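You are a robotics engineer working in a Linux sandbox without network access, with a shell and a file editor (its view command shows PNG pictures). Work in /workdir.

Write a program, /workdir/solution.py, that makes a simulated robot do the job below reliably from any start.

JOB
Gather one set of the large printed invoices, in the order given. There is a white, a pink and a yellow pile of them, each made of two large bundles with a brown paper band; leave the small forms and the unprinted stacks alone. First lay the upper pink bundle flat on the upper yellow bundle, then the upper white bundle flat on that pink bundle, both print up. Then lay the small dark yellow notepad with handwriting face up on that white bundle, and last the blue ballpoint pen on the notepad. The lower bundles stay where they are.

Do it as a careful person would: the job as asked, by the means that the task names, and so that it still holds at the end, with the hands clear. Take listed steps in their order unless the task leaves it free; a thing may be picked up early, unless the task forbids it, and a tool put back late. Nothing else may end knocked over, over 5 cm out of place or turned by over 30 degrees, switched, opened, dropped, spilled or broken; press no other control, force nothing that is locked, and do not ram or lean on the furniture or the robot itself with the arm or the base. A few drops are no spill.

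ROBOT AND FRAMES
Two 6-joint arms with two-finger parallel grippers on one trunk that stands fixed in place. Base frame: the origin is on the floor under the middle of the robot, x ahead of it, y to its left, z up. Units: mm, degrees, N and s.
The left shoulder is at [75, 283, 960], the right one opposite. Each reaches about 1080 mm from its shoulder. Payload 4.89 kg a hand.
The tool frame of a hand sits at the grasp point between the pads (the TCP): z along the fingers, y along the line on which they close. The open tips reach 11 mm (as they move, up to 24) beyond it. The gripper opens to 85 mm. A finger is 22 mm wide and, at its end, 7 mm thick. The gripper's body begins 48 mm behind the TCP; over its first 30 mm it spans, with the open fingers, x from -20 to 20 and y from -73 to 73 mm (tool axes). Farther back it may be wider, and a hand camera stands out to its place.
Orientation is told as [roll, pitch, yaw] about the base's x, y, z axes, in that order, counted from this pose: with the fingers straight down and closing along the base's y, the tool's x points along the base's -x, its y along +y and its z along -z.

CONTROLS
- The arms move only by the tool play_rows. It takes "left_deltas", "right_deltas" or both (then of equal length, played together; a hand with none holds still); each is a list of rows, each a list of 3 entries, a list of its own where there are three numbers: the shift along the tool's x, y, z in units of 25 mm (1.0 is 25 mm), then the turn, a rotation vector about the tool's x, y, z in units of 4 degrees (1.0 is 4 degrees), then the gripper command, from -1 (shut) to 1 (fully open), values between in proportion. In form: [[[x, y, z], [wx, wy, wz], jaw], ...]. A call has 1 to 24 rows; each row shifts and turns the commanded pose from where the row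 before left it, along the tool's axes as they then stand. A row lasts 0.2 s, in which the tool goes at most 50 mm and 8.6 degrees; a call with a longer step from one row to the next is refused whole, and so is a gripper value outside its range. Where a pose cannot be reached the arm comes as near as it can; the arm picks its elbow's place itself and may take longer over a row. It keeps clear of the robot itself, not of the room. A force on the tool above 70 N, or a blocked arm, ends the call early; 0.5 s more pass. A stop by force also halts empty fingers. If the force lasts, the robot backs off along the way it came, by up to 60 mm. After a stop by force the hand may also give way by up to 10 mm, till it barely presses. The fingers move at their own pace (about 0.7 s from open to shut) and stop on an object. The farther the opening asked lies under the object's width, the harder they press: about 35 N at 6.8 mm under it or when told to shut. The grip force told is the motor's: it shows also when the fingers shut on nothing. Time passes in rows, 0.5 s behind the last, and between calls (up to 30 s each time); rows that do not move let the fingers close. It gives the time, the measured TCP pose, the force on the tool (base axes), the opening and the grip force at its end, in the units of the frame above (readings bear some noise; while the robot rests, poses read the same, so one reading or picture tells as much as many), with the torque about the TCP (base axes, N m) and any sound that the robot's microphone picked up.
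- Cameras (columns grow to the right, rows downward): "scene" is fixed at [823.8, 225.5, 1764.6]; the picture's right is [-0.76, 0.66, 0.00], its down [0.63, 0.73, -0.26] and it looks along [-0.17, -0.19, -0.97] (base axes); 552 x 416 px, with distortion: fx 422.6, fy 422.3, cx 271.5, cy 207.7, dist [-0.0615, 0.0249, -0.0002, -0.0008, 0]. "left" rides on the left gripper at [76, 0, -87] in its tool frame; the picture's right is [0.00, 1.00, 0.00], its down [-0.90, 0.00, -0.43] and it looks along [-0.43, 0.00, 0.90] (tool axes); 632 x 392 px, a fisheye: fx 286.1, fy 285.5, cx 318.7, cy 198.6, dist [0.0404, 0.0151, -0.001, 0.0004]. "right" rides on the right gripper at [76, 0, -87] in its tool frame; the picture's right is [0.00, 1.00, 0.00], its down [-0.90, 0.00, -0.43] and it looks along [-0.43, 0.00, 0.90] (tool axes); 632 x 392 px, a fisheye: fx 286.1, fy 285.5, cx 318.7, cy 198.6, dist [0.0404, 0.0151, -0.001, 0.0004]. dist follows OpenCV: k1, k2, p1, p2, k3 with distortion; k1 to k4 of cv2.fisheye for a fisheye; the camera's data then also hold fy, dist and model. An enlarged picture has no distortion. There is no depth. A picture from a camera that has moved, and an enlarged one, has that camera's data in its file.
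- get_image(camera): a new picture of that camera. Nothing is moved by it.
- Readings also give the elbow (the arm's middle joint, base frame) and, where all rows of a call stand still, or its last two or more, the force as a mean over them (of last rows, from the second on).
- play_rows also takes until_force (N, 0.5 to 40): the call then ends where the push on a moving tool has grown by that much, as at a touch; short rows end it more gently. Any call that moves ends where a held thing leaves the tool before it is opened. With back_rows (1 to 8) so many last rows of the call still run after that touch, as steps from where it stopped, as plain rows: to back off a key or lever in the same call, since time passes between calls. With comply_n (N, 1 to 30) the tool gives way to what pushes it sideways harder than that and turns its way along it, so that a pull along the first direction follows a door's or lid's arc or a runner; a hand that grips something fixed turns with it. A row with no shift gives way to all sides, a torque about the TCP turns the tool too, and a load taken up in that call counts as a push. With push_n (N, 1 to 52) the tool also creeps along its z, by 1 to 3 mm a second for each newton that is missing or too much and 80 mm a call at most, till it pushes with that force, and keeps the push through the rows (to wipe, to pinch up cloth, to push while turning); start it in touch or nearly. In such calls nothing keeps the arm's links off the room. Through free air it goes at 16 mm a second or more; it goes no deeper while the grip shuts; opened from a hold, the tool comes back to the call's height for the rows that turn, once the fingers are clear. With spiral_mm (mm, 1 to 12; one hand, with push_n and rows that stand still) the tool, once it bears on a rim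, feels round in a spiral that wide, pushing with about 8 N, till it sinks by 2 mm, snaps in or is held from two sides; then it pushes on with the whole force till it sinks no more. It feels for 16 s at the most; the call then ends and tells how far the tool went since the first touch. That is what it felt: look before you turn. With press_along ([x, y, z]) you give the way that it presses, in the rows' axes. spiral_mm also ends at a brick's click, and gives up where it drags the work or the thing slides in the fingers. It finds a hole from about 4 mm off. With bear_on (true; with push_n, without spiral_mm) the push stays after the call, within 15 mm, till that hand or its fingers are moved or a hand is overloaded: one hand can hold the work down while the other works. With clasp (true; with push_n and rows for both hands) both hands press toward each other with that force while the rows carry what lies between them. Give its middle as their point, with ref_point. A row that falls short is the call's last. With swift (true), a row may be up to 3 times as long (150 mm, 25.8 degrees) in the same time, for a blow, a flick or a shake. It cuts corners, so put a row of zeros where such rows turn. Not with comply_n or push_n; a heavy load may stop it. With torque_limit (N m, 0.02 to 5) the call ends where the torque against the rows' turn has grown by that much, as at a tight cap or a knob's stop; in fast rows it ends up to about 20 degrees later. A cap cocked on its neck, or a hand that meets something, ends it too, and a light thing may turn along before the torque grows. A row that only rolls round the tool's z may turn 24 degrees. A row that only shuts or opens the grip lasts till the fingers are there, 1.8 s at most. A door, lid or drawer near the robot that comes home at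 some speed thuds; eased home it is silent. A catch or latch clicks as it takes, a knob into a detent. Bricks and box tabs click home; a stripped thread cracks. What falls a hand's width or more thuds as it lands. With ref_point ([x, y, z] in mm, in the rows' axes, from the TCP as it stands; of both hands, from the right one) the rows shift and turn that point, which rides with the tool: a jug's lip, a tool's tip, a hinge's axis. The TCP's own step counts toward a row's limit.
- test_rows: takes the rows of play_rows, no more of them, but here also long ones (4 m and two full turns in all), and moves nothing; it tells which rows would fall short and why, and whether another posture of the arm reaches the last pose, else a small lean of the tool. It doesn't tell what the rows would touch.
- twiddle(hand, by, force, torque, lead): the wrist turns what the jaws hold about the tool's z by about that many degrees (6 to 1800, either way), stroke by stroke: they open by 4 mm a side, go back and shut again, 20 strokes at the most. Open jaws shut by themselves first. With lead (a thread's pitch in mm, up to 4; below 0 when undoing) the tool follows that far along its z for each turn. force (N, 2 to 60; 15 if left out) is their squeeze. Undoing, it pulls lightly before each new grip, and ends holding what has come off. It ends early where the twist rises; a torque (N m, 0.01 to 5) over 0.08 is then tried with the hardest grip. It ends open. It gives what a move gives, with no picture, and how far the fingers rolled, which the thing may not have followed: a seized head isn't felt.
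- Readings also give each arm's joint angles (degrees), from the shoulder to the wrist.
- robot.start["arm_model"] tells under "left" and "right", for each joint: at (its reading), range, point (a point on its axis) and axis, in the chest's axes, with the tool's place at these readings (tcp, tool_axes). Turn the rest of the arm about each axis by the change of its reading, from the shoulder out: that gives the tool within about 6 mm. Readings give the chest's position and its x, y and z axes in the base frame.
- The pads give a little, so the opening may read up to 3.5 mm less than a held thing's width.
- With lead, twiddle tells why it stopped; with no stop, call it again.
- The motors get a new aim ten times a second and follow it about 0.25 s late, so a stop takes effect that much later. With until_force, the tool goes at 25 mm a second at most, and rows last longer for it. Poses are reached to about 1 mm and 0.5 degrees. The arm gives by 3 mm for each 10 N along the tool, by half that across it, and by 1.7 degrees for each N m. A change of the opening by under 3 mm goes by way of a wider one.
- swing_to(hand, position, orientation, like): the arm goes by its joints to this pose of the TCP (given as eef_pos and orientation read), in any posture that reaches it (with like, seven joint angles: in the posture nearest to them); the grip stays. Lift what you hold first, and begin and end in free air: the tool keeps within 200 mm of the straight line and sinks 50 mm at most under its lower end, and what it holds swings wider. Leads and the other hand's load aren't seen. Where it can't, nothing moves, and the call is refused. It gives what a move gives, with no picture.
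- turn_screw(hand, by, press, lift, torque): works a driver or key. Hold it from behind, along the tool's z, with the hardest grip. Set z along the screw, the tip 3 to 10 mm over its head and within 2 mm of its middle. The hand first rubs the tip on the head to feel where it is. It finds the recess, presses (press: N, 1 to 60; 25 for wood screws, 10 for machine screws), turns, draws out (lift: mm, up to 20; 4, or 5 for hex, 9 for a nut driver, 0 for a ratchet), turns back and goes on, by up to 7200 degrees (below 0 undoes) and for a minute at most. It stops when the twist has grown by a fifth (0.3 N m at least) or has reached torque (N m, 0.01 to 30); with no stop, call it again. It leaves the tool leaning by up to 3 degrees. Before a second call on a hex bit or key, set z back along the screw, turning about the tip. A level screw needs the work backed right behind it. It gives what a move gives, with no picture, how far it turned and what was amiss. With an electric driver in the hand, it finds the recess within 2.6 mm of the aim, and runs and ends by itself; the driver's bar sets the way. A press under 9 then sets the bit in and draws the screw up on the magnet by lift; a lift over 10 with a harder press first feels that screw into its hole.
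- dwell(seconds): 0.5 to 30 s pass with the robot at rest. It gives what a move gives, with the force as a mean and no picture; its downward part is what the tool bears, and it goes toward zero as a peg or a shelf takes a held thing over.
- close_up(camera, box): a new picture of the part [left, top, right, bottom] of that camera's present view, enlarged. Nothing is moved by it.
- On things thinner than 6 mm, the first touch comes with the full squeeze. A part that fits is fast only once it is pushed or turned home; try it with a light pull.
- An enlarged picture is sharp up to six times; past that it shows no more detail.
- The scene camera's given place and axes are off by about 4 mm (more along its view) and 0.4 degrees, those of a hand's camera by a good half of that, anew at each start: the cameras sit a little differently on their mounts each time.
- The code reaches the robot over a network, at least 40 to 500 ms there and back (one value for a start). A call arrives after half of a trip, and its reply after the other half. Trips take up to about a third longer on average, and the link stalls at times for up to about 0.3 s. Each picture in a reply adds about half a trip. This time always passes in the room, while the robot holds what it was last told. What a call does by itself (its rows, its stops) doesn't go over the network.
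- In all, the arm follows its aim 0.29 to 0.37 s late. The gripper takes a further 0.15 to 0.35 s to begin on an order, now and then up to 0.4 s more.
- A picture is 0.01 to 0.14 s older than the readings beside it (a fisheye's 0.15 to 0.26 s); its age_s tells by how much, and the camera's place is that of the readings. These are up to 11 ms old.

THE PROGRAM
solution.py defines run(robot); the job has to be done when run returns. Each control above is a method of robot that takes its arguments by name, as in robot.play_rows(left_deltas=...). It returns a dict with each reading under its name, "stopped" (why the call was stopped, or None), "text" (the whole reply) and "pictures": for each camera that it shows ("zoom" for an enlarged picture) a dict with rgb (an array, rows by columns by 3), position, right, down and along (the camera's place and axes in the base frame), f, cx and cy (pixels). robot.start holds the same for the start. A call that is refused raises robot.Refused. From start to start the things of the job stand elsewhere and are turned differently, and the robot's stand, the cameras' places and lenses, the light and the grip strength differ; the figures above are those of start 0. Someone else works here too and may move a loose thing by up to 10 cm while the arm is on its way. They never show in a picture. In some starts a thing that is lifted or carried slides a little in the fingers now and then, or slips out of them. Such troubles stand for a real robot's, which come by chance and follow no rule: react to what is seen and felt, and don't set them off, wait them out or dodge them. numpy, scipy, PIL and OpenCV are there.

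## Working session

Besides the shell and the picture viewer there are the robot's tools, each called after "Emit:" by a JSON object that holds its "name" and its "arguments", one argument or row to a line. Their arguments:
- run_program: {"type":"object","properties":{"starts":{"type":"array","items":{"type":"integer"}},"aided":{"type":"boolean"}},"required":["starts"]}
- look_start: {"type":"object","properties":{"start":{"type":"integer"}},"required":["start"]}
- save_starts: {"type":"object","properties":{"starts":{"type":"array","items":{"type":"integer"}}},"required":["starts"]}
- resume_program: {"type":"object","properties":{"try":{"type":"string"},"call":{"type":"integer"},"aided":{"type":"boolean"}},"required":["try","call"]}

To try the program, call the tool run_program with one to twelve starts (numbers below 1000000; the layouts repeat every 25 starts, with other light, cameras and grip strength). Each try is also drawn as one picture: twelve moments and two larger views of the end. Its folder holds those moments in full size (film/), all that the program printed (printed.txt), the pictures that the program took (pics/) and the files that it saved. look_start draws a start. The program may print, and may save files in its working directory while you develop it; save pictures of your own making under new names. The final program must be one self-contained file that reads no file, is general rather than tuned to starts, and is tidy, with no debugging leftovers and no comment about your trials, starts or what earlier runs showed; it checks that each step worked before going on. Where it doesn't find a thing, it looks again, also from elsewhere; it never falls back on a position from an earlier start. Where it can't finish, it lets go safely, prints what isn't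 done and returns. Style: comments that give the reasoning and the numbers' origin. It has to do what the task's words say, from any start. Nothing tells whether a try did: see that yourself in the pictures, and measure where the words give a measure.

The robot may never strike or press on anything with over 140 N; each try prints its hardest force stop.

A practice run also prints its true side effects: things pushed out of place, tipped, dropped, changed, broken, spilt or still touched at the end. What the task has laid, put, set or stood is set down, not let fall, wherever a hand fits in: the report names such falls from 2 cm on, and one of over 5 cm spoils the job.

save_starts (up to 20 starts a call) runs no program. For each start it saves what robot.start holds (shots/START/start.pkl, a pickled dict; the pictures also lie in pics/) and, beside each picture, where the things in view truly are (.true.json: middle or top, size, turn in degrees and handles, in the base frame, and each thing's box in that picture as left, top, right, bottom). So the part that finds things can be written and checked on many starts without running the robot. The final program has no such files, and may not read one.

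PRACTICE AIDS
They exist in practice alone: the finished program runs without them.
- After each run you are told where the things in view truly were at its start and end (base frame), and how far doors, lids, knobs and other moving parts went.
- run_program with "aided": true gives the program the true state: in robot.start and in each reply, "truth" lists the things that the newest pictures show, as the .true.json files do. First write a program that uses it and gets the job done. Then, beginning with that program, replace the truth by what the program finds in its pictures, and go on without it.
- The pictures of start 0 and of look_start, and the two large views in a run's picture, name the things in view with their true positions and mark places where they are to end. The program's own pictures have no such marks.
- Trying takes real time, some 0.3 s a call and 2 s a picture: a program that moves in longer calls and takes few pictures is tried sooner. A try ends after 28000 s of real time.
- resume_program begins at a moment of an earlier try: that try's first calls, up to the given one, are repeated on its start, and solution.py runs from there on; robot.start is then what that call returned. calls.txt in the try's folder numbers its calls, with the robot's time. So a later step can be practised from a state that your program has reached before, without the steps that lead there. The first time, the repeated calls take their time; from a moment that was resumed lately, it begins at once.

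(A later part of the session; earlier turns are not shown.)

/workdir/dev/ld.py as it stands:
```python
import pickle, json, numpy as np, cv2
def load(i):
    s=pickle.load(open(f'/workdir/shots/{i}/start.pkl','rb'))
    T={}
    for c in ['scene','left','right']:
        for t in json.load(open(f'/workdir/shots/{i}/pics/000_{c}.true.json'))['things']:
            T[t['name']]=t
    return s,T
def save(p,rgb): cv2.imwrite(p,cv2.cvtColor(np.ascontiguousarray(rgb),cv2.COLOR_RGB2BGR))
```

```bash
cd /workdir/dev; cat > kin.py <<'E'
import numpy as np
from scipy.spatial.transform import Rotation as Rot
from scipy.optimize import least_squares
R0=np.diag([-1.,1.,-1.])
def rot_of(o): return Rot.from_euler('xyz',o,degrees=True).as_matrix()@R0
def rpy_of(R): return Rot.from_matrix(R@R0.T).as_euler('xyz',degrees=True)
class Chain:
    def __init__(s,start,hand):
        m=start['arm_model'][hand]; s.m=m
        s.at=np.array(m['at']); s.pt=np.array(m['point']); s.ax=np.array(m['axis']); s.rng=np.array(m['range'])
        s.tcp=np.array(m['tcp']); s.R=np.array(m['tool_axes']).T
        s.c=np.array(start['chest position'])
    def fk(s,q):
        R=np.eye(3); t=np.zeros(3); pts=[]
        for i in range(7):
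            pts.append(R@s.pt[i]+t+s.c)
            if i==2: continue
            r=Rot.from_rotvec(s.ax[i]*np.radians(q[i]-s.at[i])).as_matrix()
            t=t+R@(s.pt[i]-r@s.pt[i]); R=R@r
        return R@s.tcp+t+s.c,R@s.R,np.array(pts)
    def ik(s,p,R,q0):
        idx=[0,1,3,4,5,6]
        def f(x):
            q=np.zeros(7); q[idx]=x
            a,b,_=s.fk(q)
            return np.r_[a-p,200*Rot.from_matrix(b@R.T).as_rotvec()]
        r=least_squares(f,np.clip(np.array(q0)[idx],s.rng[idx,0]+1,s.rng[idx,1]-1),bounds=(s.rng[idx,0],s.rng[idx,1]))
        q=np.zeros(7); q[idx]=r.x
        return q,np.linalg.norm(r.fun)
    def all(s,p,R,n=30):
        rs=np.random.RandomState(0); out=[]
        for k in range(n):
            q,e=s.ik(p,R,rs.uniform(s.rng[:,0],s.rng[:,1]))
            if e<1 and not any(np.abs(q-o).max()<2 for o in out): out.append(q)
        return out
E
python3 -c "
from kin import *; from ld import *
np.set_printoptions(precision=0,suppress=True,linewidth=200)
s,T=load(0)
for h in ['left','right']:
  c=Chain(s,h)
  for name,p in [('pink',[520,13,777]),('yel',[470,-313,800]),('white',[520,291,777]),('pad',[885,51,842])]:
    for o in [[90,0,-90],[-90,0,90]]:
      for q in c.all(np.array(p),rot_of(o),20):
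        pts=c.fk(q)[2]
        if pts[3][2]>960 and abs(q[0])<120: print(h,name,o,q,'elbow',pts[3],'w1',pts[4],'w2',pts[5])
  for q in c.all(np.array([800,13,800]),rot_of([0,0,0]),20): print(h,'down',q)
"
```

```text
left pink [90, 0, -90] [ 45.  75.   0. 100. 266. 135. -90.] elbow [ 346.  124. 1068.] w1 [368. 103. 677.] w2 [278.  13. 677.]
left pink [90, 0, -90] [  45.   47.    0.  113.   71. -135.   90.] elbow [ 277.  194. 1247.] w1 [368. 103. 877.] w2 [278.  13. 877.]
left pink [-90, 0, 90] [ 45.  75.   0. 100. 266. 135.  90.] elbow [ 346.  125. 1068.] w1 [368. 103. 677.] w2 [278.  13. 677.]
left pink [-90, 0, 90] [  45.   47.    0.  113.   71. -135.  -90.] elbow [ 277.  194. 1247.] w1 [368. 103. 877.] w2 [278.  13. 877.]
left yel [90, 0, -90] [  67.   71.    0.   49.   30. -157.   90.] elbow [ 212.   48. 1099.] w1 [ 345. -263.  900.] w2 [ 228. -313.  900.]
left yel [-90, 0, 90] [  67.   71.    0.   49.   30. -157.  -90.] elbow [ 212.   48. 1099.] w1 [ 345. -263.  900.] w2 [ 228. -313.  900.]
left white [90, 0, -90] [ -1.  45.   0. 148. 103. -89.  90.] elbow [ 362.  420. 1259.] w1 [275. 418. 877.] w2 [278. 291. 877.]
left white [90, 0, -90] [ -1.  83.   0. 129. -58.  89. -90.] elbow [ 482.  423. 1010.] w1 [275. 418. 677.] w2 [278. 291. 677.]
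left white [-90, 0, 90] [ -1.  45.   0. 148. 103. -89. -90.] elbow [ 362.  420. 1259.] w1 [275. 418. 877.] w2 [278. 291. 877.]
left pad [90, 0, -90] [ 21.  80.   0.  59. 229. 111. -90.] elbow [ 448.  263. 1037.] w1 [689. 169. 742.] w2 [643.  51. 742.]
left pad [90, 0, -90] [  21.   59.    0.   68.   37. -111.   90.] elbow [ 397.  282. 1179.] w1 [689. 169. 942.] w2 [643.  51. 942.]
left pad [-90, 0, 90] [ 21.  80.   0.  59. 229. 111.  90.] elbow [ 448.  263. 1037.] w1 [689. 169. 742.] w2 [643.  51. 742.]
left pad [-90, 0, 90] [  21.   59.    0.   68.   37. -111.  -90.] elbow [ 397.  282. 1179.] w1 [689. 169. 942.] w2 [643.  51. 942.]
left down [ 20.  59.   0.  51. 110.  90.  20.]
right pink [90, 0, -90] [ 47.  76.   0.  96. 262. 137.  90.] elbow [ 334. -113. 1065.] w1 [371. -73. 677.] w2 [278.  13. 677.]
right pink [90, 0, -90] [  47.   49.    0.  109.   68. -137.  -90.] elbow [ 272. -181. 1241.] w1 [371. -73. 877.] w2 [278.  13. 877.]
right pink [-90, 0, 90] [ 47.  76.   0.  96. 262. 137. -90.] elbow [ 334. -113. 1065.] w1 [371. -73. 677.] w2 [278.  13. 677.]
right pink [-90, 0, 90] [  47.   49.    0.  109.   68. -137.   90.] elbow [ 272. -181. 1241.] w1 [371. -73. 877.] w2 [278.  13. 877.]
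right yel [90, 0, -90] [-10.  45.   0. 158. 113. -80. -90.] elbow [ 357. -464. 1261.] w1 [ 206. -438.  900.] w2 [ 228. -313.  900.]
right yel [-90, 0, 90] [-10.  45.   0. 158. 113. -80.  90.] elbow [ 357. -464. 1261.] w1 [ 206. -438.  900.] w2 [ 228. -313.  900.]
right yel [-90, 0, 90] [-10.  88.   0. 137. -45.  80. -90.] elbow [ 480. -485.  977.] w1 [ 206. -438.  700.] w2 [ 228. -313.  700.]
right white [90, 0, -90] [  63.   72.    0.   51.   33. -153.  -90.] elbow [ 240.  -58. 1092.] w1 [391. 232. 877.] w2 [278. 291. 877.]
right white [-90, 0, 90] [  63.   72.    0.   51.   33. -153.   90.] elbow [ 240.  -58. 1092.] w1 [391. 233. 877.] w2 [278. 291. 877.]
right pad [90, 0, -90] [ 29.  88.   0.  40. 217. 119.  90.] elbow [ 429. -210.  979.] w1 [704. -60. 742.] w2 [643.  51. 742.]
right pad [90, 0, -90] [  29.   67.    0.   51.   28. -119.  -90.] elbow [ 400. -226. 1126.] w1 [704. -60. 942.] w2 [643.  51. 942.]
right pad [-90, 0, 90] [ 29.  88.   0.  40. 217. 119. -90.] elbow [ 429. -210.  978.] w1 [704. -60. 742.] w2 [643.  51. 742.]
right pad [-90, 0, 90] [  29.   67.    0.   51.   28. -119.   90.] elbow [ 400. -226. 1126.] w1 [704. -60. 942.] w2 [643.  51. 942.]
right down [ 21.  62.   0.  46. 108.  90.  21.]
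```

```bash
cd /workdir/dev; cat > lib0.py <<'E'
import cv2, pickle
np.set_printoptions(precision=1,suppress=True,linewidth=200)
class Arm:
    def __init__(s,robot,hand):
        s.r=robot; s.h=hand; s.last=robot.start; s.sync(); s.jaw=1.0
        s.chain=Chain(robot.start,hand) if 'arm_model' in robot.start else None
    def sync(s):
        s.p=np.array(s.last[s.h+'_eef_pos']); s.R=rot_of(s.last[s.h+'_orientation'])
    def rows(s,p,R,jaw,step,turn=8,n=None):
        rv=Rot.from_matrix(s.R.T@R).as_rotvec()
        n=n or max(1,int(np.ceil(max(np.linalg.norm(p-s.p)/step,np.degrees(np.linalg.norm(rv))/turn))))
        out=[]
        for k in range(n):
            Rk=s.R@Rot.from_rotvec(rv*k/n).as_matrix()
            out.append([list(map(float,Rk.T@(p-s.p)/n/25)),list(map(float,np.degrees(rv)/n/4)),float(jaw)])
        return out
    def go(s,p=None,R=None,jaw=None,step=40,tag='',turn=8,**kw):
        s.sync()
        p=s.p if p is None else np.array(p,float); R=s.R if R is None else R
        if jaw is not None: s.jaw=jaw
        rows=s.rows(p,R,s.jaw,step,turn)
        for i in range(0,len(rows),24):
            s.last=s.r.play_rows(**{s.h+'_deltas':rows[i:i+24]},**kw)
            if s.last['stopped']: break
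        s.show(tag,p); return s.last
    def test(s,p,R):
        s.sync(); return s.r.test_rows(**{s.h+'_deltas':s.rows(np.array(p,float),R,s.jaw,40,n=12)})['text']
    def swing(s,p,R,like=None,tag='swing'):
        kw={} if like is None else {'like':[float(v) for v in like]}
        s.last=s.r.swing_to(hand=s.h,position=[float(v) for v in p],orientation=[float(v) for v in rpy_of(R)],**kw); s.show(tag,p)
    def show(s,tag,p):
        l=s.last;h=s.h
        print(tag,h,'t',l['clock'],'aim',np.array(p),'at',l[h+'_eef_pos'],l[h+'_orientation'],'F',l[h+'_force'],'M',l[h+'_moment'],'w',l[h+'_grip_width'],l[h+'_grasp_force'],'q',np.round(l[h+'_joint angles']),l['stopped'],list(l.get('pictures',{})))
def tr(rep,*keys):
    for t in rep.get('truth',[]):
        if any(k in t['name'] for k in keys): print('   ',t['name'],t['centre'],t.get('yaw'),t.get('tilt'))
E
cat > e1.py <<'E'
def run(robot):
    L=Arm(robot,'left'); Rr=Arm(robot,'right')
    print(type(robot.start['truth']))
    L.go([450,520,1050])
    print(L.last['text'])
    D=rot_of([0,0,0])
    Rr.go([720,51,1000],D); robot.get_image(camera='right')
    Rr.go([600,13,900],D,jaw=-1); r=robot.get_image(camera='right'); print(r['text'])
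    Rr.go([620,13,830],D)
    Rr.go([620,13,780],D,step=3,until_force=4,tag='touch'); print(Rr.last['text'])
    Rr.go(tag='still')
    Rr.go(Rr.p+[-70,0,0],step=6,push_n=8,tag='drag'); print(Rr.last['text'])
    Rr.go(Rr.p+[0,0,100]); r=robot.get_image(camera='scene'); tr(r,'pink inv')
    Rr.go([520,13,1000],jaw=0)
    H=rot_of([90,0,-90])
    Rr.swing([480,13,900],H,like=[47,49,0,109,68,-137,-90])
    robot.get_image(camera='scene')
    print(Rr.test([430,13,777],H))
    print(Rr.test([470,-313,777],H))
    print(Rr.test([470,291,777],H))
    Rr.go([430,13,790],H); robot.get_image(camera='right')
    Rr.go([430,13,850],H); Rr.go([760,13,850],H); robot.get_image(camera='right'); robot.get_image(camera='scene')
E
cat > mk.sh <<'E'
#!/bin/bash
cd /workdir/dev; cat kin.py lib0.py $1 > ../solution.py
E
chmod +x mk.sh; ./mk.sh e1.py
```

```text
(no output)
```

Emit:
{"name": "run_program", "arguments": {
  "starts": [0],
  "aided": true
}}

```text
start 0: the program ran to its end; ended at 29 s after 23 calls; force stops 0; side effects: none; picture: runs/003_start0/film.png
truly, at the start (base frame, mm): banded pink invoice bundle 01257 middle [696.0, 13.0, 777.0], turned -89.0 degrees; banded yellow invoice bundle 01257 middle [688.0, -263.0, 777.0], turned -96.0 degrees; banded white invoice bundle 01257 middle [702.0, 241.0, 778.0], turned -90.0 degrees; yellow notepad middle [925.0, 51.0, 842.0], turned -90.0 degrees; blue ballpoint pen middle [877.0, 245.0, 766.0], turned -85.0 degrees; banded white invoice bundle 01401 middle [700.0, 240.0, 766.0], turned -90.0 degrees; banded yellow invoice bundle 01401 middle [689.0, -262.0, 766.0], turned -96.0 degrees; banded pink invoice bundle 01401 middle [698.0, 14.0, 766.0], turned -89.0 degrees; small clear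 cup middle [922.0, 262.0, 778.0], turned -90.0 degrees
truly, at the end (base frame, mm): banded pink invoice bundle 01257 middle [632.0, 14.0, 777.0], turned -87.0 degrees; banded yellow invoice bundle 01257 middle [688.0, -263.0, 777.0], turned -96.0 degrees; banded white invoice bundle 01257 middle [702.0, 241.0, 778.0], turned -90.0 degrees; yellow notepad middle [925.0, 51.0, 842.0], turned -90.0 degrees; blue ballpoint pen middle [877.0, 245.0, 766.0], turned -85.0 degrees; banded pink invoice bundle 01401 middle [697.0, 14.0, 766.0], turned -89.0 degrees; white paper stack middle [999.0, -4.0, 825.0], turned -89.0 degrees; blank yellow paper stack middle [1002.0, 0.0, 836.0], turned -88.0 degrees; banded white invoice bundle 01401 middle [700.0, 240.0, 766.0], turned -90.0 degrees; taped paper box middle [1006.0, 59.0, 789.0], turned -92.0 degrees; grey card box lid middle [998.0, -94.0, 809.0], turned -91.0 degrees; grey card box middle [998.0, -94.0, 786.0], turned -91.0 degrees; banded yellow invoice bundle 01401 middle [689.0, -262.0, 766.0], turned -96.0 degrees; small clear cup middle [922.0, 262.0, 778.0], turned -90.0 degrees; job card pad middle [1116.0, 242.0, 761.0], turned -56.0 degrees; rubber band ball middle [1203.0, 20.0, 790.0], turned -90.0 degrees
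0.0, 0.0]
left_force: [-0.3, -0.5, 0.1]
left_moment: [0.02, 0.0, -0.01]
left_grip_width: 84.9
left_grasp_force: 0.1
left_joint angles: [-33.5, -13.9, 0.0, 115.7, 101.7, 90.0, -33.5]
left_elbow: [-21.4, 356.8, 1370.2]
right_eef_pos: [552.8, 11.7, 806.9]
right_orientation: [-0.1, -0.6, -0.1]
right_force: [4.7, 0.4, 7.4]
right_moment: [0.02, -0.04, -0.02]
right_grip_width: 0.0
right_grasp_force: 24.7
right_joint angles: [29.6, 35.3, 0.0, 96.0, 131.8, 90.4, 29.6]
right_elbow: [270.3, -293.9, 1308.0]
right joints allow a turn about the tool's z of: [140.0, -200.0]
chest position: [-0.0, -0.1, 960.1]
chest axes: [[1.0, 0.0, 0.0001], [0.0, 1.0, 0.0], [-0.0001, 0.0, 1.0]]
 right t 15.6 aim [621.9  13.6 906.9] at [620.9, 16.5, 903.3] [-0.2, -0.2, 0.0] F [0.1, -0.1, 0.0] M [-0.01, -0.03, -0.01] w 0.0 25.1 q [ 27.  35.   0.  80. 115.  90.  27.] None []
    banded pink invoice bundle 01257 [632.0, 14.0, 777.0] -87.0 0
    banded pink invoice bundle 01401 [697.0, 14.0, 766.0] -89.0 0
 right t 17.3 aim [ 520.   13. 1000.] at [519.8, 10.0, 999.8] [-0.2, -0.5, -0.1] F [0.3, 0.3, 0.7] M [0.01, 0.02, 0.01] w 42.7 0.0 q [ 31.  19.   0.  88. 108.  90.  31.] None []
swing right t 22.7 aim [480  13 900] at [479.8, 13.3, 900.4] [90.0, 0.2, -90.0] F [1.0, 0.6, 0.5] M [-0.01, 0.0, -0.02] w 42.7 0.0 q [  51.   32.    0.  113.   55. -141.  -90.] None []
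right hand would fall short: row 7, 8, 9, 10, 11, 12 (row 7: the arm would meet the robot's body; short by 7.0 mm and 0.0 degrees; no clear posture reaches the last pose from here; it does with the tool turned by [0.0, 15.0, 0.0] degrees about the base axes)
right hand would fall short: row 12 (row 12: the arm would meet the robot's body; short by 15.0 mm and 0.0 degrees; another posture of the arm reaches the last pose)
right hand would fall short: row 10, 11, 12 (row 10: the arm would meet the other arm; short by 9.0 mm and 0.0 degrees; another posture of the arm reaches the last pose)
 right t 24.5 aim [430.  13. 790.] at [450.8, 14.9, 834.5] [90.0, 0.2, -90.0] F [-1.0, 0.4, -0.1] M [-0.02, 0.01, -0.02] w 42.7 0.1 q [  54.   40.    0.  115.   64. -144.  -90.] None []
 right t 25.6 aim [430.  13. 850.] at [430.6, 12.2, 850.0] [90.0, -0.5, -90.0] F [0.1, -0.8, -0.5] M [-0.04, 0.0, -0.02] w 42.7 0.0 q [  56.   37.    0.  117.   63. -146.  -90.] None []
 right t 28.2 aim [760.  13. 850.] at [757.6, 10.0, 852.5] [90.0, 0.2, -89.9] F [-0.1, 0.1, 0.9] M [-0.05, 0.01, 0.02] w 42.7 0.0 q [  31.   51.    0.   83.   44. -121.  -90.] None []
```

```bash
cd /workdir/runs/003_start0; ls . pics film; cat calls.txt | cut -c1-150; head -c 5000 printed.txt | grep -v "^left_\|^chest"
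```

```text
.:
calls.txt
film
film.png
pics
printed.txt
solution.py

film:
00_0s.png
01_6s.png
02_6s.png
03_14s.png
04_16s.png
05_23s.png
06_23s.png
07_23s.png
08_28s.png
09_28s.png
10_28s.png
11_29s.png

pics:
000_left.json
000_left.png
000_right.json
000_right.png
000_scene.json
000_scene.png
003_right.json
003_right.png
006_right.json
006_right.png
013_scene.json
013_scene.png
017_scene.json
017_scene.png
022_right.json
022_right.png
026_right.json
026_right.png
027_scene.json
027_scene.png
1 1.9 s play_rows
2 4.0 s play_rows
3 4.2 s get_image
4 5.9 s play_rows
5 6.0 s get_image
6 7.2 s play_rows
7 10.0 s play_rows
8 10.9 s play_rows
9 14.0 s play_rows
10 15.6 s play_rows
11 15.7 s get_image
12 17.3 s play_rows
13 22.7 s swing_to
14 22.8 s get_image
15 23.0 s test_rows
16 23.1 s test_rows
17 23.2 s test_rows
18 24.5 s play_rows
19 24.6 s get_image
20 25.6 s play_rows
21 28.2 s play_rows
22 28.3 s get_image
23 28.4 s get_image
<class 'list'>
 left t 1.9 aim [ 450.  520. 1050.] at [451.5, 518.4, 1051.0] [-0.2, -0.2, 0.0] F [0.5, -0.8, 0.5] M [0.01, 0.01, 0.04] w 84.9 0.1 q [-34. -14.   0. 116. 102.  90. -34.] None []
clock: 1.9
right_eef_pos: [545.7, -128.2, 1052.6]
right_orientation: [0.1, 0.0, 0.0]
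right_force: [-0.5, -0.2, 0.3]
right_moment: [0.02, 0.01, 0.0]
right_grip_width: 85.4
right_grasp_force: 0.0
right_joint angles: [17.3, 9.2, 0.0, 93.4, 102.6, 89.9, 17.3]
right_elbow: [122.4, -390.2, 1381.0]
left joints allow a turn about the tool's z of: [140.0, -200.0]
 right t 4.0 aim [ 720.   51. 1000.] at [723.0, 48.6, 1000.1] [-0.1, 0.1, 0.0] F [0.0, -0.5, 1.0] M [-0.02, -0.01, 0.0] w 85.4 0.1 q [26. 47.  0. 45. 91. 90. 26.] None []
 right t 5.9 aim [600.  13. 900.] at [596.7, 15.6, 898.8] [0.1, 0.0, -0.1] F [-0.2, 0.3, 0.2] M [-0.02, 0.01, 0.02] w 0.0 25.0 q [ 28.  32.   0.  84. 117.  90.  28.] None []
taken
 right t 7.2 aim [620.  13. 830.] at [620.3, 13.6, 829.1] [0.1, 0.2, 0.0] F [-0.7, -0.1, 1.1] M [-0.05, -0.04, -0.02] w 0.0 25.1 q [ 27.  39.   0.  84. 124.  90.  27.] None []
touch right t 10.0 aim [620.  13. 780.] at [621.5, 12.5, 806.7] [0.1, 0.1, 0.0] F [-0.4, 0.3, 1.2] M [-0.04, -0.01, -0.04] w 0.0 24.6 q [ 27.  41.   0.  85. 126.  90.  27.] stopped in row 11 (right hand): the force on the tool changed by as much as was asked; the commanded pose now lies on the row's line, as far along as the tool got []
clock: 10.0
right_eef_pos: [621.5, 12.5, 806.7]
right_orientation: [0.1, 0.1, 0.0]
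right_force: [-0.4, 0.3, 1.2]
right_moment: [-0.04, -0.01, -0.04]
right_grip_width: 0.0
right_grasp_force: 24.6
right_joint angles: [26.7, 41.1, 0.0, 85.0, 126.1, 89.9, 26.7]
right_elbow: [305.0, -287.3, 1280.5]
right joints allow a turn about the tool's z of: [140.0, -200.0]
stopped in row 11 (right hand): the force on the tool changed by as much as was asked; the commanded pose now lies on the row's line, as far along as the tool got
still right t 10.9 aim [621.5  12.5 806.7] at [621.9, 13.6, 806.9] [-0.3, -0.3, 0.0] F [-0.2, 0.8, 0.3] M [0.0, 0.04, 0.0] w 0.0 24.9 q [ 27.  41.   0.  85. 126.  90.  27.] None []
drag right t 14.0 aim [551.5  12.5 806.7] at [552.8, 11.7, 806.9] [-0.1, -0.6, -0.1] F [4.7, 0.4, 7.4] M [0.02, -0.04, -0.02] w 0.0 24.7 q [ 30.  35.   0.  96. 132.  90.  30.] None []
clock: 14.0
right_eef_pos: [552.8, 11.7, 806.9]
right_orientation: [-0.1, -0.6, -0.1]
right_force: [4.7, 0.4, 7.4]
right_moment: [0.02, -0.04, -0.02]
right_grip_width: 0.0
right_grasp_force: 24.7
right_joint angles: [29.6, 35.3, 0.0, 96.0, 131.8, 90.4, 29.6]
right_elbow: [270.3, -293.9, 1308.0]
right joints allow a turn about the tool's z of: [140.0, -200.0]
 right t 15.6 aim [621.9  13.6 906.9] at [620.9, 16.5, 903.3] [-0.2, -0.2, 0.0] F [0.1, -0.1, 0.0] M [-0.01, -0.03, -0.01] w 0.0 25.1 q [ 27.  35.   0.  80. 115.  90.  27.] None []
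    banded pink invoice bundle 01257 [632.0, 14.0, 777.0] -87.0 0
    banded pink invoice bundle 01401 [697.0, 14.0, 766.0] -89.0 0
 right t 17.3 aim [ 520.   13. 1000.] at [519.8, 10.0, 999.8] [-0.2, -0.5, -0.1] F [0.3, 0.3, 0.7] M [0.01, 0.02, 0.01] w 42.7 0.0 q [ 31.  19.   0.  88. 108.  90.  31.] None []
swing right t 22.7 aim [480  13 900] at [479.8, 13.3, 900.4] [90.0, 0.2, -90.0] F [1.0, 0.6, 0.5] M [-0.01, 0.0, -0.02] w 42.7 0.0 q [  51.   32.    0.  113.   55. -141.  -90.] None []
right hand would fall short: row 7, 8, 9, 10, 11, 12 (row 7: the arm would meet the robot's body; short by 7.0 mm and 0.0 degrees; no clear posture reaches the last pose from here; it does with the tool turned by [0.0, 15.0, 0.0] degrees about the base axes)
right hand would fall short: row 12 (row 12: the arm would meet the robot's body; short by 15.0 mm and 0.0 degrees; another posture of the arm reaches the last pose)
right hand would fall short: row 10, 11, 12 (row 10: the arm would meet the other arm;
```

View /workdir/runs/003_start0/film.png

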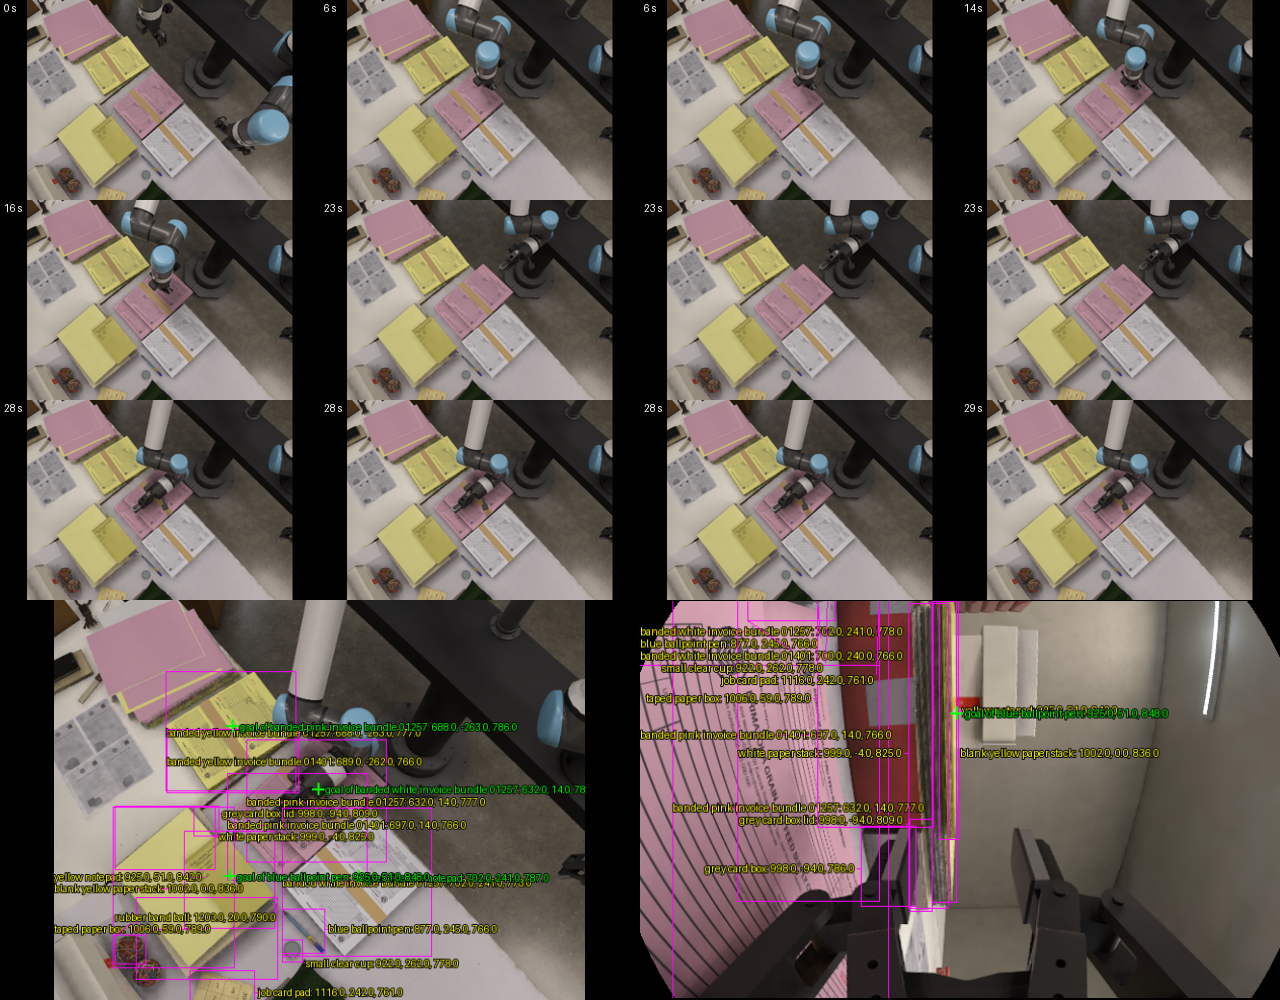

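```bash
cd /workdir/runs/003_start0/pics; python3 -c "
import cv2,numpy as np
a=cv2.imread('003_right.png');b=cv2.imread('006_right.png');c=cv2.imread('026_right.png');d=cv2.imread('022_right.png')
cv2.imwrite('/workdir/dev/v.png',np.vstack([np.hstack([a,b]),np.hstack([c,d])]))"
```

```text
(no output)
```

View /workdir/dev/v.png

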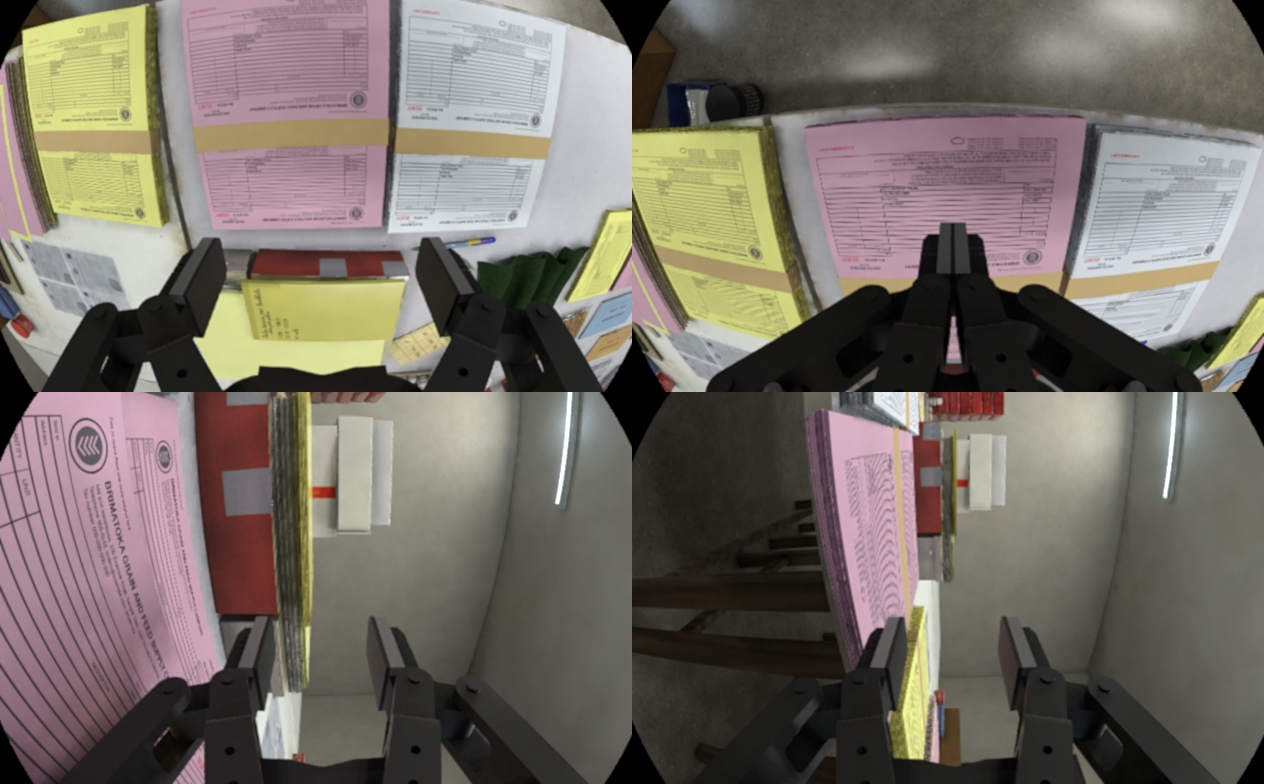

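```bash
cd /workdir/dev; python3 -c "
from ld import *
seen={}
for i in range(40):
    s,T=load(i)
    P=np.array(T['banded pink invoice bundle 01257']['centre'])-[696,13,777]
    for n,t in T.items():
        if n not in seen and 'size' in t and 'bundle' not in n:
            seen[n]=1; print(n,np.array(t['centre'])-P,t['size'],t['yaw'],t.get('foot_top_z'))
"
cat > e2.py <<'E'
def run(robot):
    for hand,sg in (('right',1),('left',-1)):
        A=Arm(robot,hand); O=Arm(robot,'left' if hand=='right' else 'right')
        if hand=='right':
            O.go([350,750,1100])
        else:
            O.go([560,-300,1000]); O.go([400,-750,1100],rot_of([90,0,-130])); A.go([500,300,1050])
        A.go(jaw=0)
        H=rot_of([90,0,-90]) if sg>0 else rot_of([-90,0,90])
        A.swing([560,-100*sg,920],H,like=[35,40,0,109,60,-125,-90])
        if hand=='left': break
        for y in (-320,-270,-210,-100,-40,60,190,290):
            A.go([560,y,920],H)
            line=[]
            for yaw in (-45,-30,-15,0,15,30,45,60):
                R=Rot.from_euler('z',yaw,degrees=True).as_matrix()@H
                A.sync()
                rows=A.rows(np.array([560,y,777.]),R,0,40,n=4)
                A.p=np.array([560,y,777.]);A.R=R
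                rows+=A.rows(np.array([360,y,777.]),R,0,40,n=20)
                r=robot.test_rows(**{hand+'_deltas':rows})
                t=r['text']
                if 'fall short' in t:
                    k=int(t.split('row ')[1].split(',')[0].split(' ')[0]); why=t.split(': the ')[1][:28] if ': the ' in t else t
                    line.append('%d:%d%s'%(yaw,560-10*(k-5),'' if 'robot' in why else '('+why+')'))
                else: line.append('%d:<360'%yaw)
            print('Y',y,' '.join(line))
        print({k:v for k,v in r.items() if k!='pictures'})
E
./mk.sh e2.py
```

```text
yellow notepad [925.  51. 842.] [190.0, 108.0, 6.0] -90.0 [839.0, 845.0]
blue ballpoint pen [877. 245. 766.] [137.0, 10.0, 12.0] -85.0 [760.0, 772.0]
small clear cup [922. 262. 778.] [46.0, 45.0, 35.0] -90.0 [760.0, 795.0]
gathered invoice stack [ 698. -512.  768.] [216.0, 279.0, 16.0] -97.0 [760.0, 776.0]
grey card box lid [998. -94. 809.] [93.0, 235.0, 13.0] -91.0 [803.0, 816.0]
grey card box [998. -94. 786.] [87.0, 229.0, 53.0] -91.0 [760.0, 813.0]
banded small yellow form stack [935. 640. 766.] [219.0, 140.0, 12.0] 1.0 [760.0, 772.0]
blank yellow paper stack [1002.    0.  836.] [279.0, 216.0, 6.0] -88.0 [833.0, 839.0]
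taped paper box [1006.   59.  789.] [202.0, 245.0, 58.0] -92.0 [760.0, 818.0]
```

Emit:
{"name": "run_program", "arguments": {
  "starts": [7]
}}

```text
start 7: the program crashed; ended at 53 s after 81 calls; force stops 0; side effects: none; picture: runs/004_start7/film.png
truly, at the start (base frame, mm): banded pink invoice bundle 01257 middle [746.0, -37.0, 777.0], turned -89.0 degrees; banded yellow invoice bundle 01257 middle [738.0, -313.0, 777.0], turned -96.0 degrees; banded white invoice bundle 01257 middle [752.0, 191.0, 778.0], turned -90.0 degrees; yellow notepad middle [975.0, 1.0, 842.0], turned -90.0 degrees; blue ballpoint pen middle [975.0, 134.0, 766.0], turned -180.0 degrees; banded yellow invoice bundle 01401 middle [739.0, -312.0, 766.0], turned -96.0 degrees; banded white invoice bundle 01401 middle [750.0, 190.0, 766.0], turned -90.0 degrees; banded pink invoice bundle 01401 middle [747.0, -36.0, 766.0], turned -89.0 degrees; gathered invoice stack middle [755.0, -568.0, 784.0], turned -96.0 degrees; face-down pink sheet 01248 middle [762.0, -574.0, 793.0], its own corners [[613.0, -668.0, 793.0], [633.0, -453.0, 793.0], [911.0, -480.0, 793.0], [890.0, -695.0, 793.0]], 100% lying open; gathered invoice stack middle [748.0, -562.0, 768.0], turned -97.0 degrees
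truly, at the end (base frame, mm): banded pink invoice bundle 01257 middle [746.0, -37.0, 777.0], turned -89.0 degrees; banded yellow invoice bundle 01257 middle [738.0, -313.0, 777.0], turned -96.0 degrees; banded white invoice bundle 01257 middle [752.0, 191.0, 778.0], turned -90.0 degrees; yellow notepad middle [975.0, 1.0, 842.0], turned -90.0 degrees; blue ballpoint pen middle [975.0, 134.0, 766.0], turned -180.0 degrees; banded pink invoice bundle 01401 middle [747.0, -36.0, 766.0], turned -89.0 degrees; banded white invoice bundle 01401 middle [750.0, 190.0, 766.0], turned -90.0 degrees; small clear cup middle [972.0, 212.0, 778.0], turned -90.0 degrees; banded yellow invoice bundle 01401 middle [739.0, -312.0, 766.0], turned -96.0 degrees; blank yellow paper stack middle [1052.0, -50.0, 836.0], turned -88.0 degrees; white paper stack middle [1049.0, -54.0, 825.0], turned -89.0 degrees; taped paper box middle [1056.0, 9.0, 789.0], turned -92.0 degrees
59.8, 59.2, 919.9] [90.2, -0.2, -89.9] F [0.2, 0.9, -0.5] M [-0.01, 0.0, -0.03] w 42.6 0.1 q [  47.   37.    0.   99.   46. -137.  -90.] None []
Y 60 -45:590 -30:580 -15:560 0:470 15:460 30:440 45:400 60:<360
 right t 37.0 aim [560. 190. 920.] at [559.0, 190.4, 920.1] [90.1, 0.2, -89.8] F [0.3, -0.7, -0.1] M [-0.03, -0.02, -0.02] w 42.6 0.0 q [  55.   49.    0.   75.   34. -145.  -90.] None []
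Y 190 -45:600 -30:590 -15:580 0:460 15:460 30:440 45:400 60:<360
 right t 41.0 aim [560. 290. 920.] at [560.9, 289.4, 919.1] [89.9, 0.0, -90.2] F [-0.4, -0.3, 0.3] M [-0.03, 0.01, 0.0] w 42.6 0.0 q [  60.   62.    0.   48.   20. -150.  -90.] None []
Y 290 -45:600 -30:600 -15:590 0:510(arm would meet the other arm) 15:460 30:440 45:400 60:<360
{'stopped': None, 'text': 'every row is in reach', 'every row is in reach': ''}
 right t 45.7 aim [ 560. -300. 1000.] at [603.2, 343.1, 857.4] [89.8, 0.0, -90.1] F [-0.3, -0.5, -0.7] M [-0.01, 0.01, 0.03] w 85.0 0.1 q [  59.   83.    0.   14.    7. -149.  -90.] None []
 right t 49.3 aim [ 400. -750. 1100.] at [647.8, 60.2, 922.6] [90.0, 0.1, -100.5] F [-0.4, -0.1, 0.5] M [-0.03, -0.02, 0.03] w 85.0 0.0 q [  44.   45.    0.   82.   37. -145.  -90.] None []
 left t 50.8 aim [ 500.  300. 1050.] at [268.2, 777.5, 1095.5] [-0.1, -0.2, 0.0] F [-0.2, -0.5, -0.5] M [-0.01, -0.01, -0.03] w 85.1 0.1 q [-79. -14.   0. 109.  95.  90. -79.] None []
 left t 52.7 aim [ 268.2  777.5 1095.5] at [268.3, 777.5, 1095.5] [0.0, 0.0, 0.0] F [0.6, 0.5, 0.9] M [0.0, -0.01, 0.0] w 42.2 0.0 q [-79. -14.   0. 109.  95.  90. -79.] None []
Traceback (most recent call last):
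  File "solution.py", line 81, in run
    A.swing([560,-100*sg,920],H,like=[35,40,0,109,60,-125,-90])
    ~~~~~~~^^^^^^^^^^^^^^^^^^^^^^^^^^^^^^^^^^^^^^^^^^^^^^^^^^^^
  File "solution.py", line 65, in swing
    s.last=s.r.swing_to(hand=s.h,position=[float(v) for v in p],orientation=[float(v) for v in rpy_of(R)],**kw); s.show(tag,p)
           ~~~~~~~~~~~~^^^^^^^^^^^^^^^^^^^^^^^^^^^^^^^^^^^^^^^^^^^^^^^^^^^^^^^^^^^^^^^^^^^^^^^^^^^^^^^^^^^^^^^^
Refused: it found no way there; nothing moved
```

```bash
cd /workdir/runs/004_start7; grep "^Y" printed.txt | sed 's/(arm would meet/(/g'
```

```text
Y -320 -45:540 -30:440 -15:460 0:490 15:500 30:480 45:430 60:370
Y -270 -45:570 -30:440 -15:460 0:460 15:490 30:470 45:440 60:380
Y -210 -45:570 -30:480 -15:460 0:470 15:460 30:460 45:440 60:390
Y -100 -45:580 -30:570 -15:460 0:470 15:460 30:440 45:400 60:<360
Y -40 -45:590 -30:580 -15:460 0:460 15:460 30:440 45:400 60:<360
Y 60 -45:590 -30:580 -15:560 0:470 15:460 30:440 45:400 60:<360
Y 190 -45:600 -30:590 -15:580 0:460 15:460 30:440 45:400 60:<360
Y 290 -45:600 -30:600 -15:590 0:510( the other arm) 15:460 30:440 45:400 60:<360
```

```bash
cd /workdir/dev; cat > lib0.py <<'E'
import cv2, pickle
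np.set_printoptions(precision=1,suppress=True,linewidth=200)
def rz(a): return Rot.from_euler('z',a,degrees=True).as_matrix()
def ry(a): return Rot.from_euler('y',a,degrees=True).as_matrix()
def hd(a): return np.array([np.cos(np.radians(a)),np.sin(np.radians(a)),0.])
UP=np.array([0,0,1.])
def down(az,tilt=0): return rz(az)@ry(-tilt)@R0
def level(az,up=0): return rz(az)@ry(-up)@rot_of([90,0,-90])
class St: last=None
class Arm:
    def __init__(s,robot,hand):
        s.r=robot; s.h=hand; St.last=St.last or robot.start; s.jaw=St.last[hand+'_grip_width']/42.5-1; s.jaw=min(1,max(-1,s.jaw))
        if s[ 'grasp_force']>10: s.jaw=-1
    def __getitem__(s,k): return np.array(St.last[s.h+'_'+k])
    @property
    def p(s): return s['eef_pos']
    @property
    def R(s): return rot_of(s['orientation'])
    def rows(s,p,R,jaw,step,turn=8,n=None,p0=None,R0_=None):
        p0=s.p if p0 is None else p0; Ra=s.R if R0_ is None else R0_
        rv=Rot.from_matrix(Ra.T@R).as_rotvec()
        n=n or max(1,int(np.ceil(max(np.linalg.norm(p-p0)/step,np.degrees(np.linalg.norm(rv))/turn))))
        out=[]
        for k in range(n):
            Rk=Ra@Rot.from_rotvec(rv*k/n).as_matrix()
            out.append([list(map(float,Rk.T@(p-p0)/n/25)),list(map(float,np.degrees(rv)/n/4)),float(jaw)])
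        return out
    def go(s,p=None,R=None,jaw=None,step=40,tag='',turn=8,still=2,**kw):
        p=s.p if p is None else np.array(p,float); R=s.R if R is None else R
        if jaw is not None: s.jaw=jaw
        rows=s.rows(p,R,s.jaw,step,turn)+[[[0,0,0],[0,0,0],float(s.jaw)]]*still
        for i in range(0,len(rows),24):
            St.last=s.r.play_rows(**{s.h+'_deltas':rows[i:i+24]},**kw)
            if St.last['stopped']: break
        s.show(tag,p); return St.last
    def test(s,p,R):
        return s.r.test_rows(**{s.h+'_deltas':s.rows(np.array(p,float),R,s.jaw,40,n=12)})['text']
    def swing(s,p,R,like=None,tag='swing'):
        kw={} if like is None else {'like':[float(v) for v in like]}
        St.last=s.r.swing_to(hand=s.h,position=[float(v) for v in p],orientation=[float(v) for v in rpy_of(R)],**kw); s.show(tag,p)
    def show(s,tag,p):
        if tag or St.last['stopped'] or np.linalg.norm(s.p-p)>4:
            print(tag,s.h[0],St.last['clock'],'aim',np.array(p),'at',s.p,s['orientation'],'F',s['force'],'M',s['moment'].tolist(),'w',s['grip_width'],s['grasp_force'],(St.last['stopped'] or '')[:70])
def truth(robot,cam='scene'):
    r=robot.get_image(camera=cam); return {t['name']:t for t in r['truth']}
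def tr(T,*keys):
    for n,t in T.items():
        if any(k in n for k in keys): print('   ',n,t['centre'],t.get('yaw'),t.get('tilt'),t.get('foot_top_z'))
E
cat > e3.py <<'E'
def drag(A,c,top,shift,az,tilt,N=10,turn=0):
    R=down(az,tilt); z=R[:,2]
    tip=np.array([c[0],c[1],top])
    A.go(tip-12*z+UP*80,R,jaw=1)
    A.go(tip-12*z+UP*14,R)
    A.go(tip-12*z-UP*8,R,step=3,until_force=3,tag='touch')
    A.go(push_n=N,still=3,tag='press',press_along=list(map(float,R.T@-UP)))
    A.go(A.p+shift,rz(turn)@A.R,step=6,turn=1,push_n=N,tag='drag',press_along=list(map(float,R.T@-UP)))
    A.go(A.p+UP*80)
def run(robot):
    L=Arm(robot,'left'); A=Arm(robot,'right')
    T={t['name']:t for t in robot.start['truth']}
    P=np.array(T['banded pink invoice bundle 01257']['centre']); Y=np.array(T['banded yellow invoice bundle 01257']['centre'])
    A.go([520,-450,1050],jaw=-.2)
    A.swing([520,-380,950],level(38),like=[0,30,0,130,70,-50,-90])
    print(A['joint angles'])
    drag(L,P,783,np.array([-70,0,0]),-30,0)
    L.go([500,500,1050])
    T=truth(robot); tr(T,'pink inv')
    t=T['banded pink invoice bundle 01257']; c=np.array(t['centre']); c[2]=777.5; yaw=t['yaw']+90
    az=yaw+36; lever=(139.5-30)/np.cos(np.radians(36))
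    g=c-hd(az)*lever; R=level(az)
    pre=g-hd(az)*75
    A.go(pre+UP*120,R); A.go(pre,R,tag='pre'); A.go(g,R,step=10,until_force=5,tag='in'); robot.get_image(camera='right')
    A.go(jaw=-1,still=5,tag='shut')
    for k in range(4):
        A.go(A.p+UP*8,R,step=4,tag='lift'); tr(truth(robot),'pink invoice bundle 01257')
    robot.get_image(camera='right')
    ya=-6; R=level(ya+36); g2=Y-hd(ya)*70-hd(ya+36)*lever; g2[2]=A.p[2]
    A.go(g2,R,step=15,turn=2,tag='carry'); tr(truth(robot),'pink invoice bundle 01257')
    g2[2]=788.5
    A.go(g2,R,step=3,tag='down'); tr(truth(robot),'pink invoice bundle 01257')
    A.go(jaw=-.2,still=5,tag='open')
    A.go(A.p-hd(ya+36)*75,R,step=10,tag='back')
    A.go(A.p+UP*150,tag='up'); T=truth(robot); tr(T,'pink inv','yellow inv')
    A.go([450,-650,1000])
    c=np.array(T['banded pink invoice bundle 01257']['centre'])
    L.go([600,0,950],down(-50,15))
    drag(L,c,794,(Y-c)*[1,1,0],-50,15)
    T=truth(robot); tr(T,'pink inv','yellow inv')
E
./mk.sh e3.py
```

```text
(no output)
```

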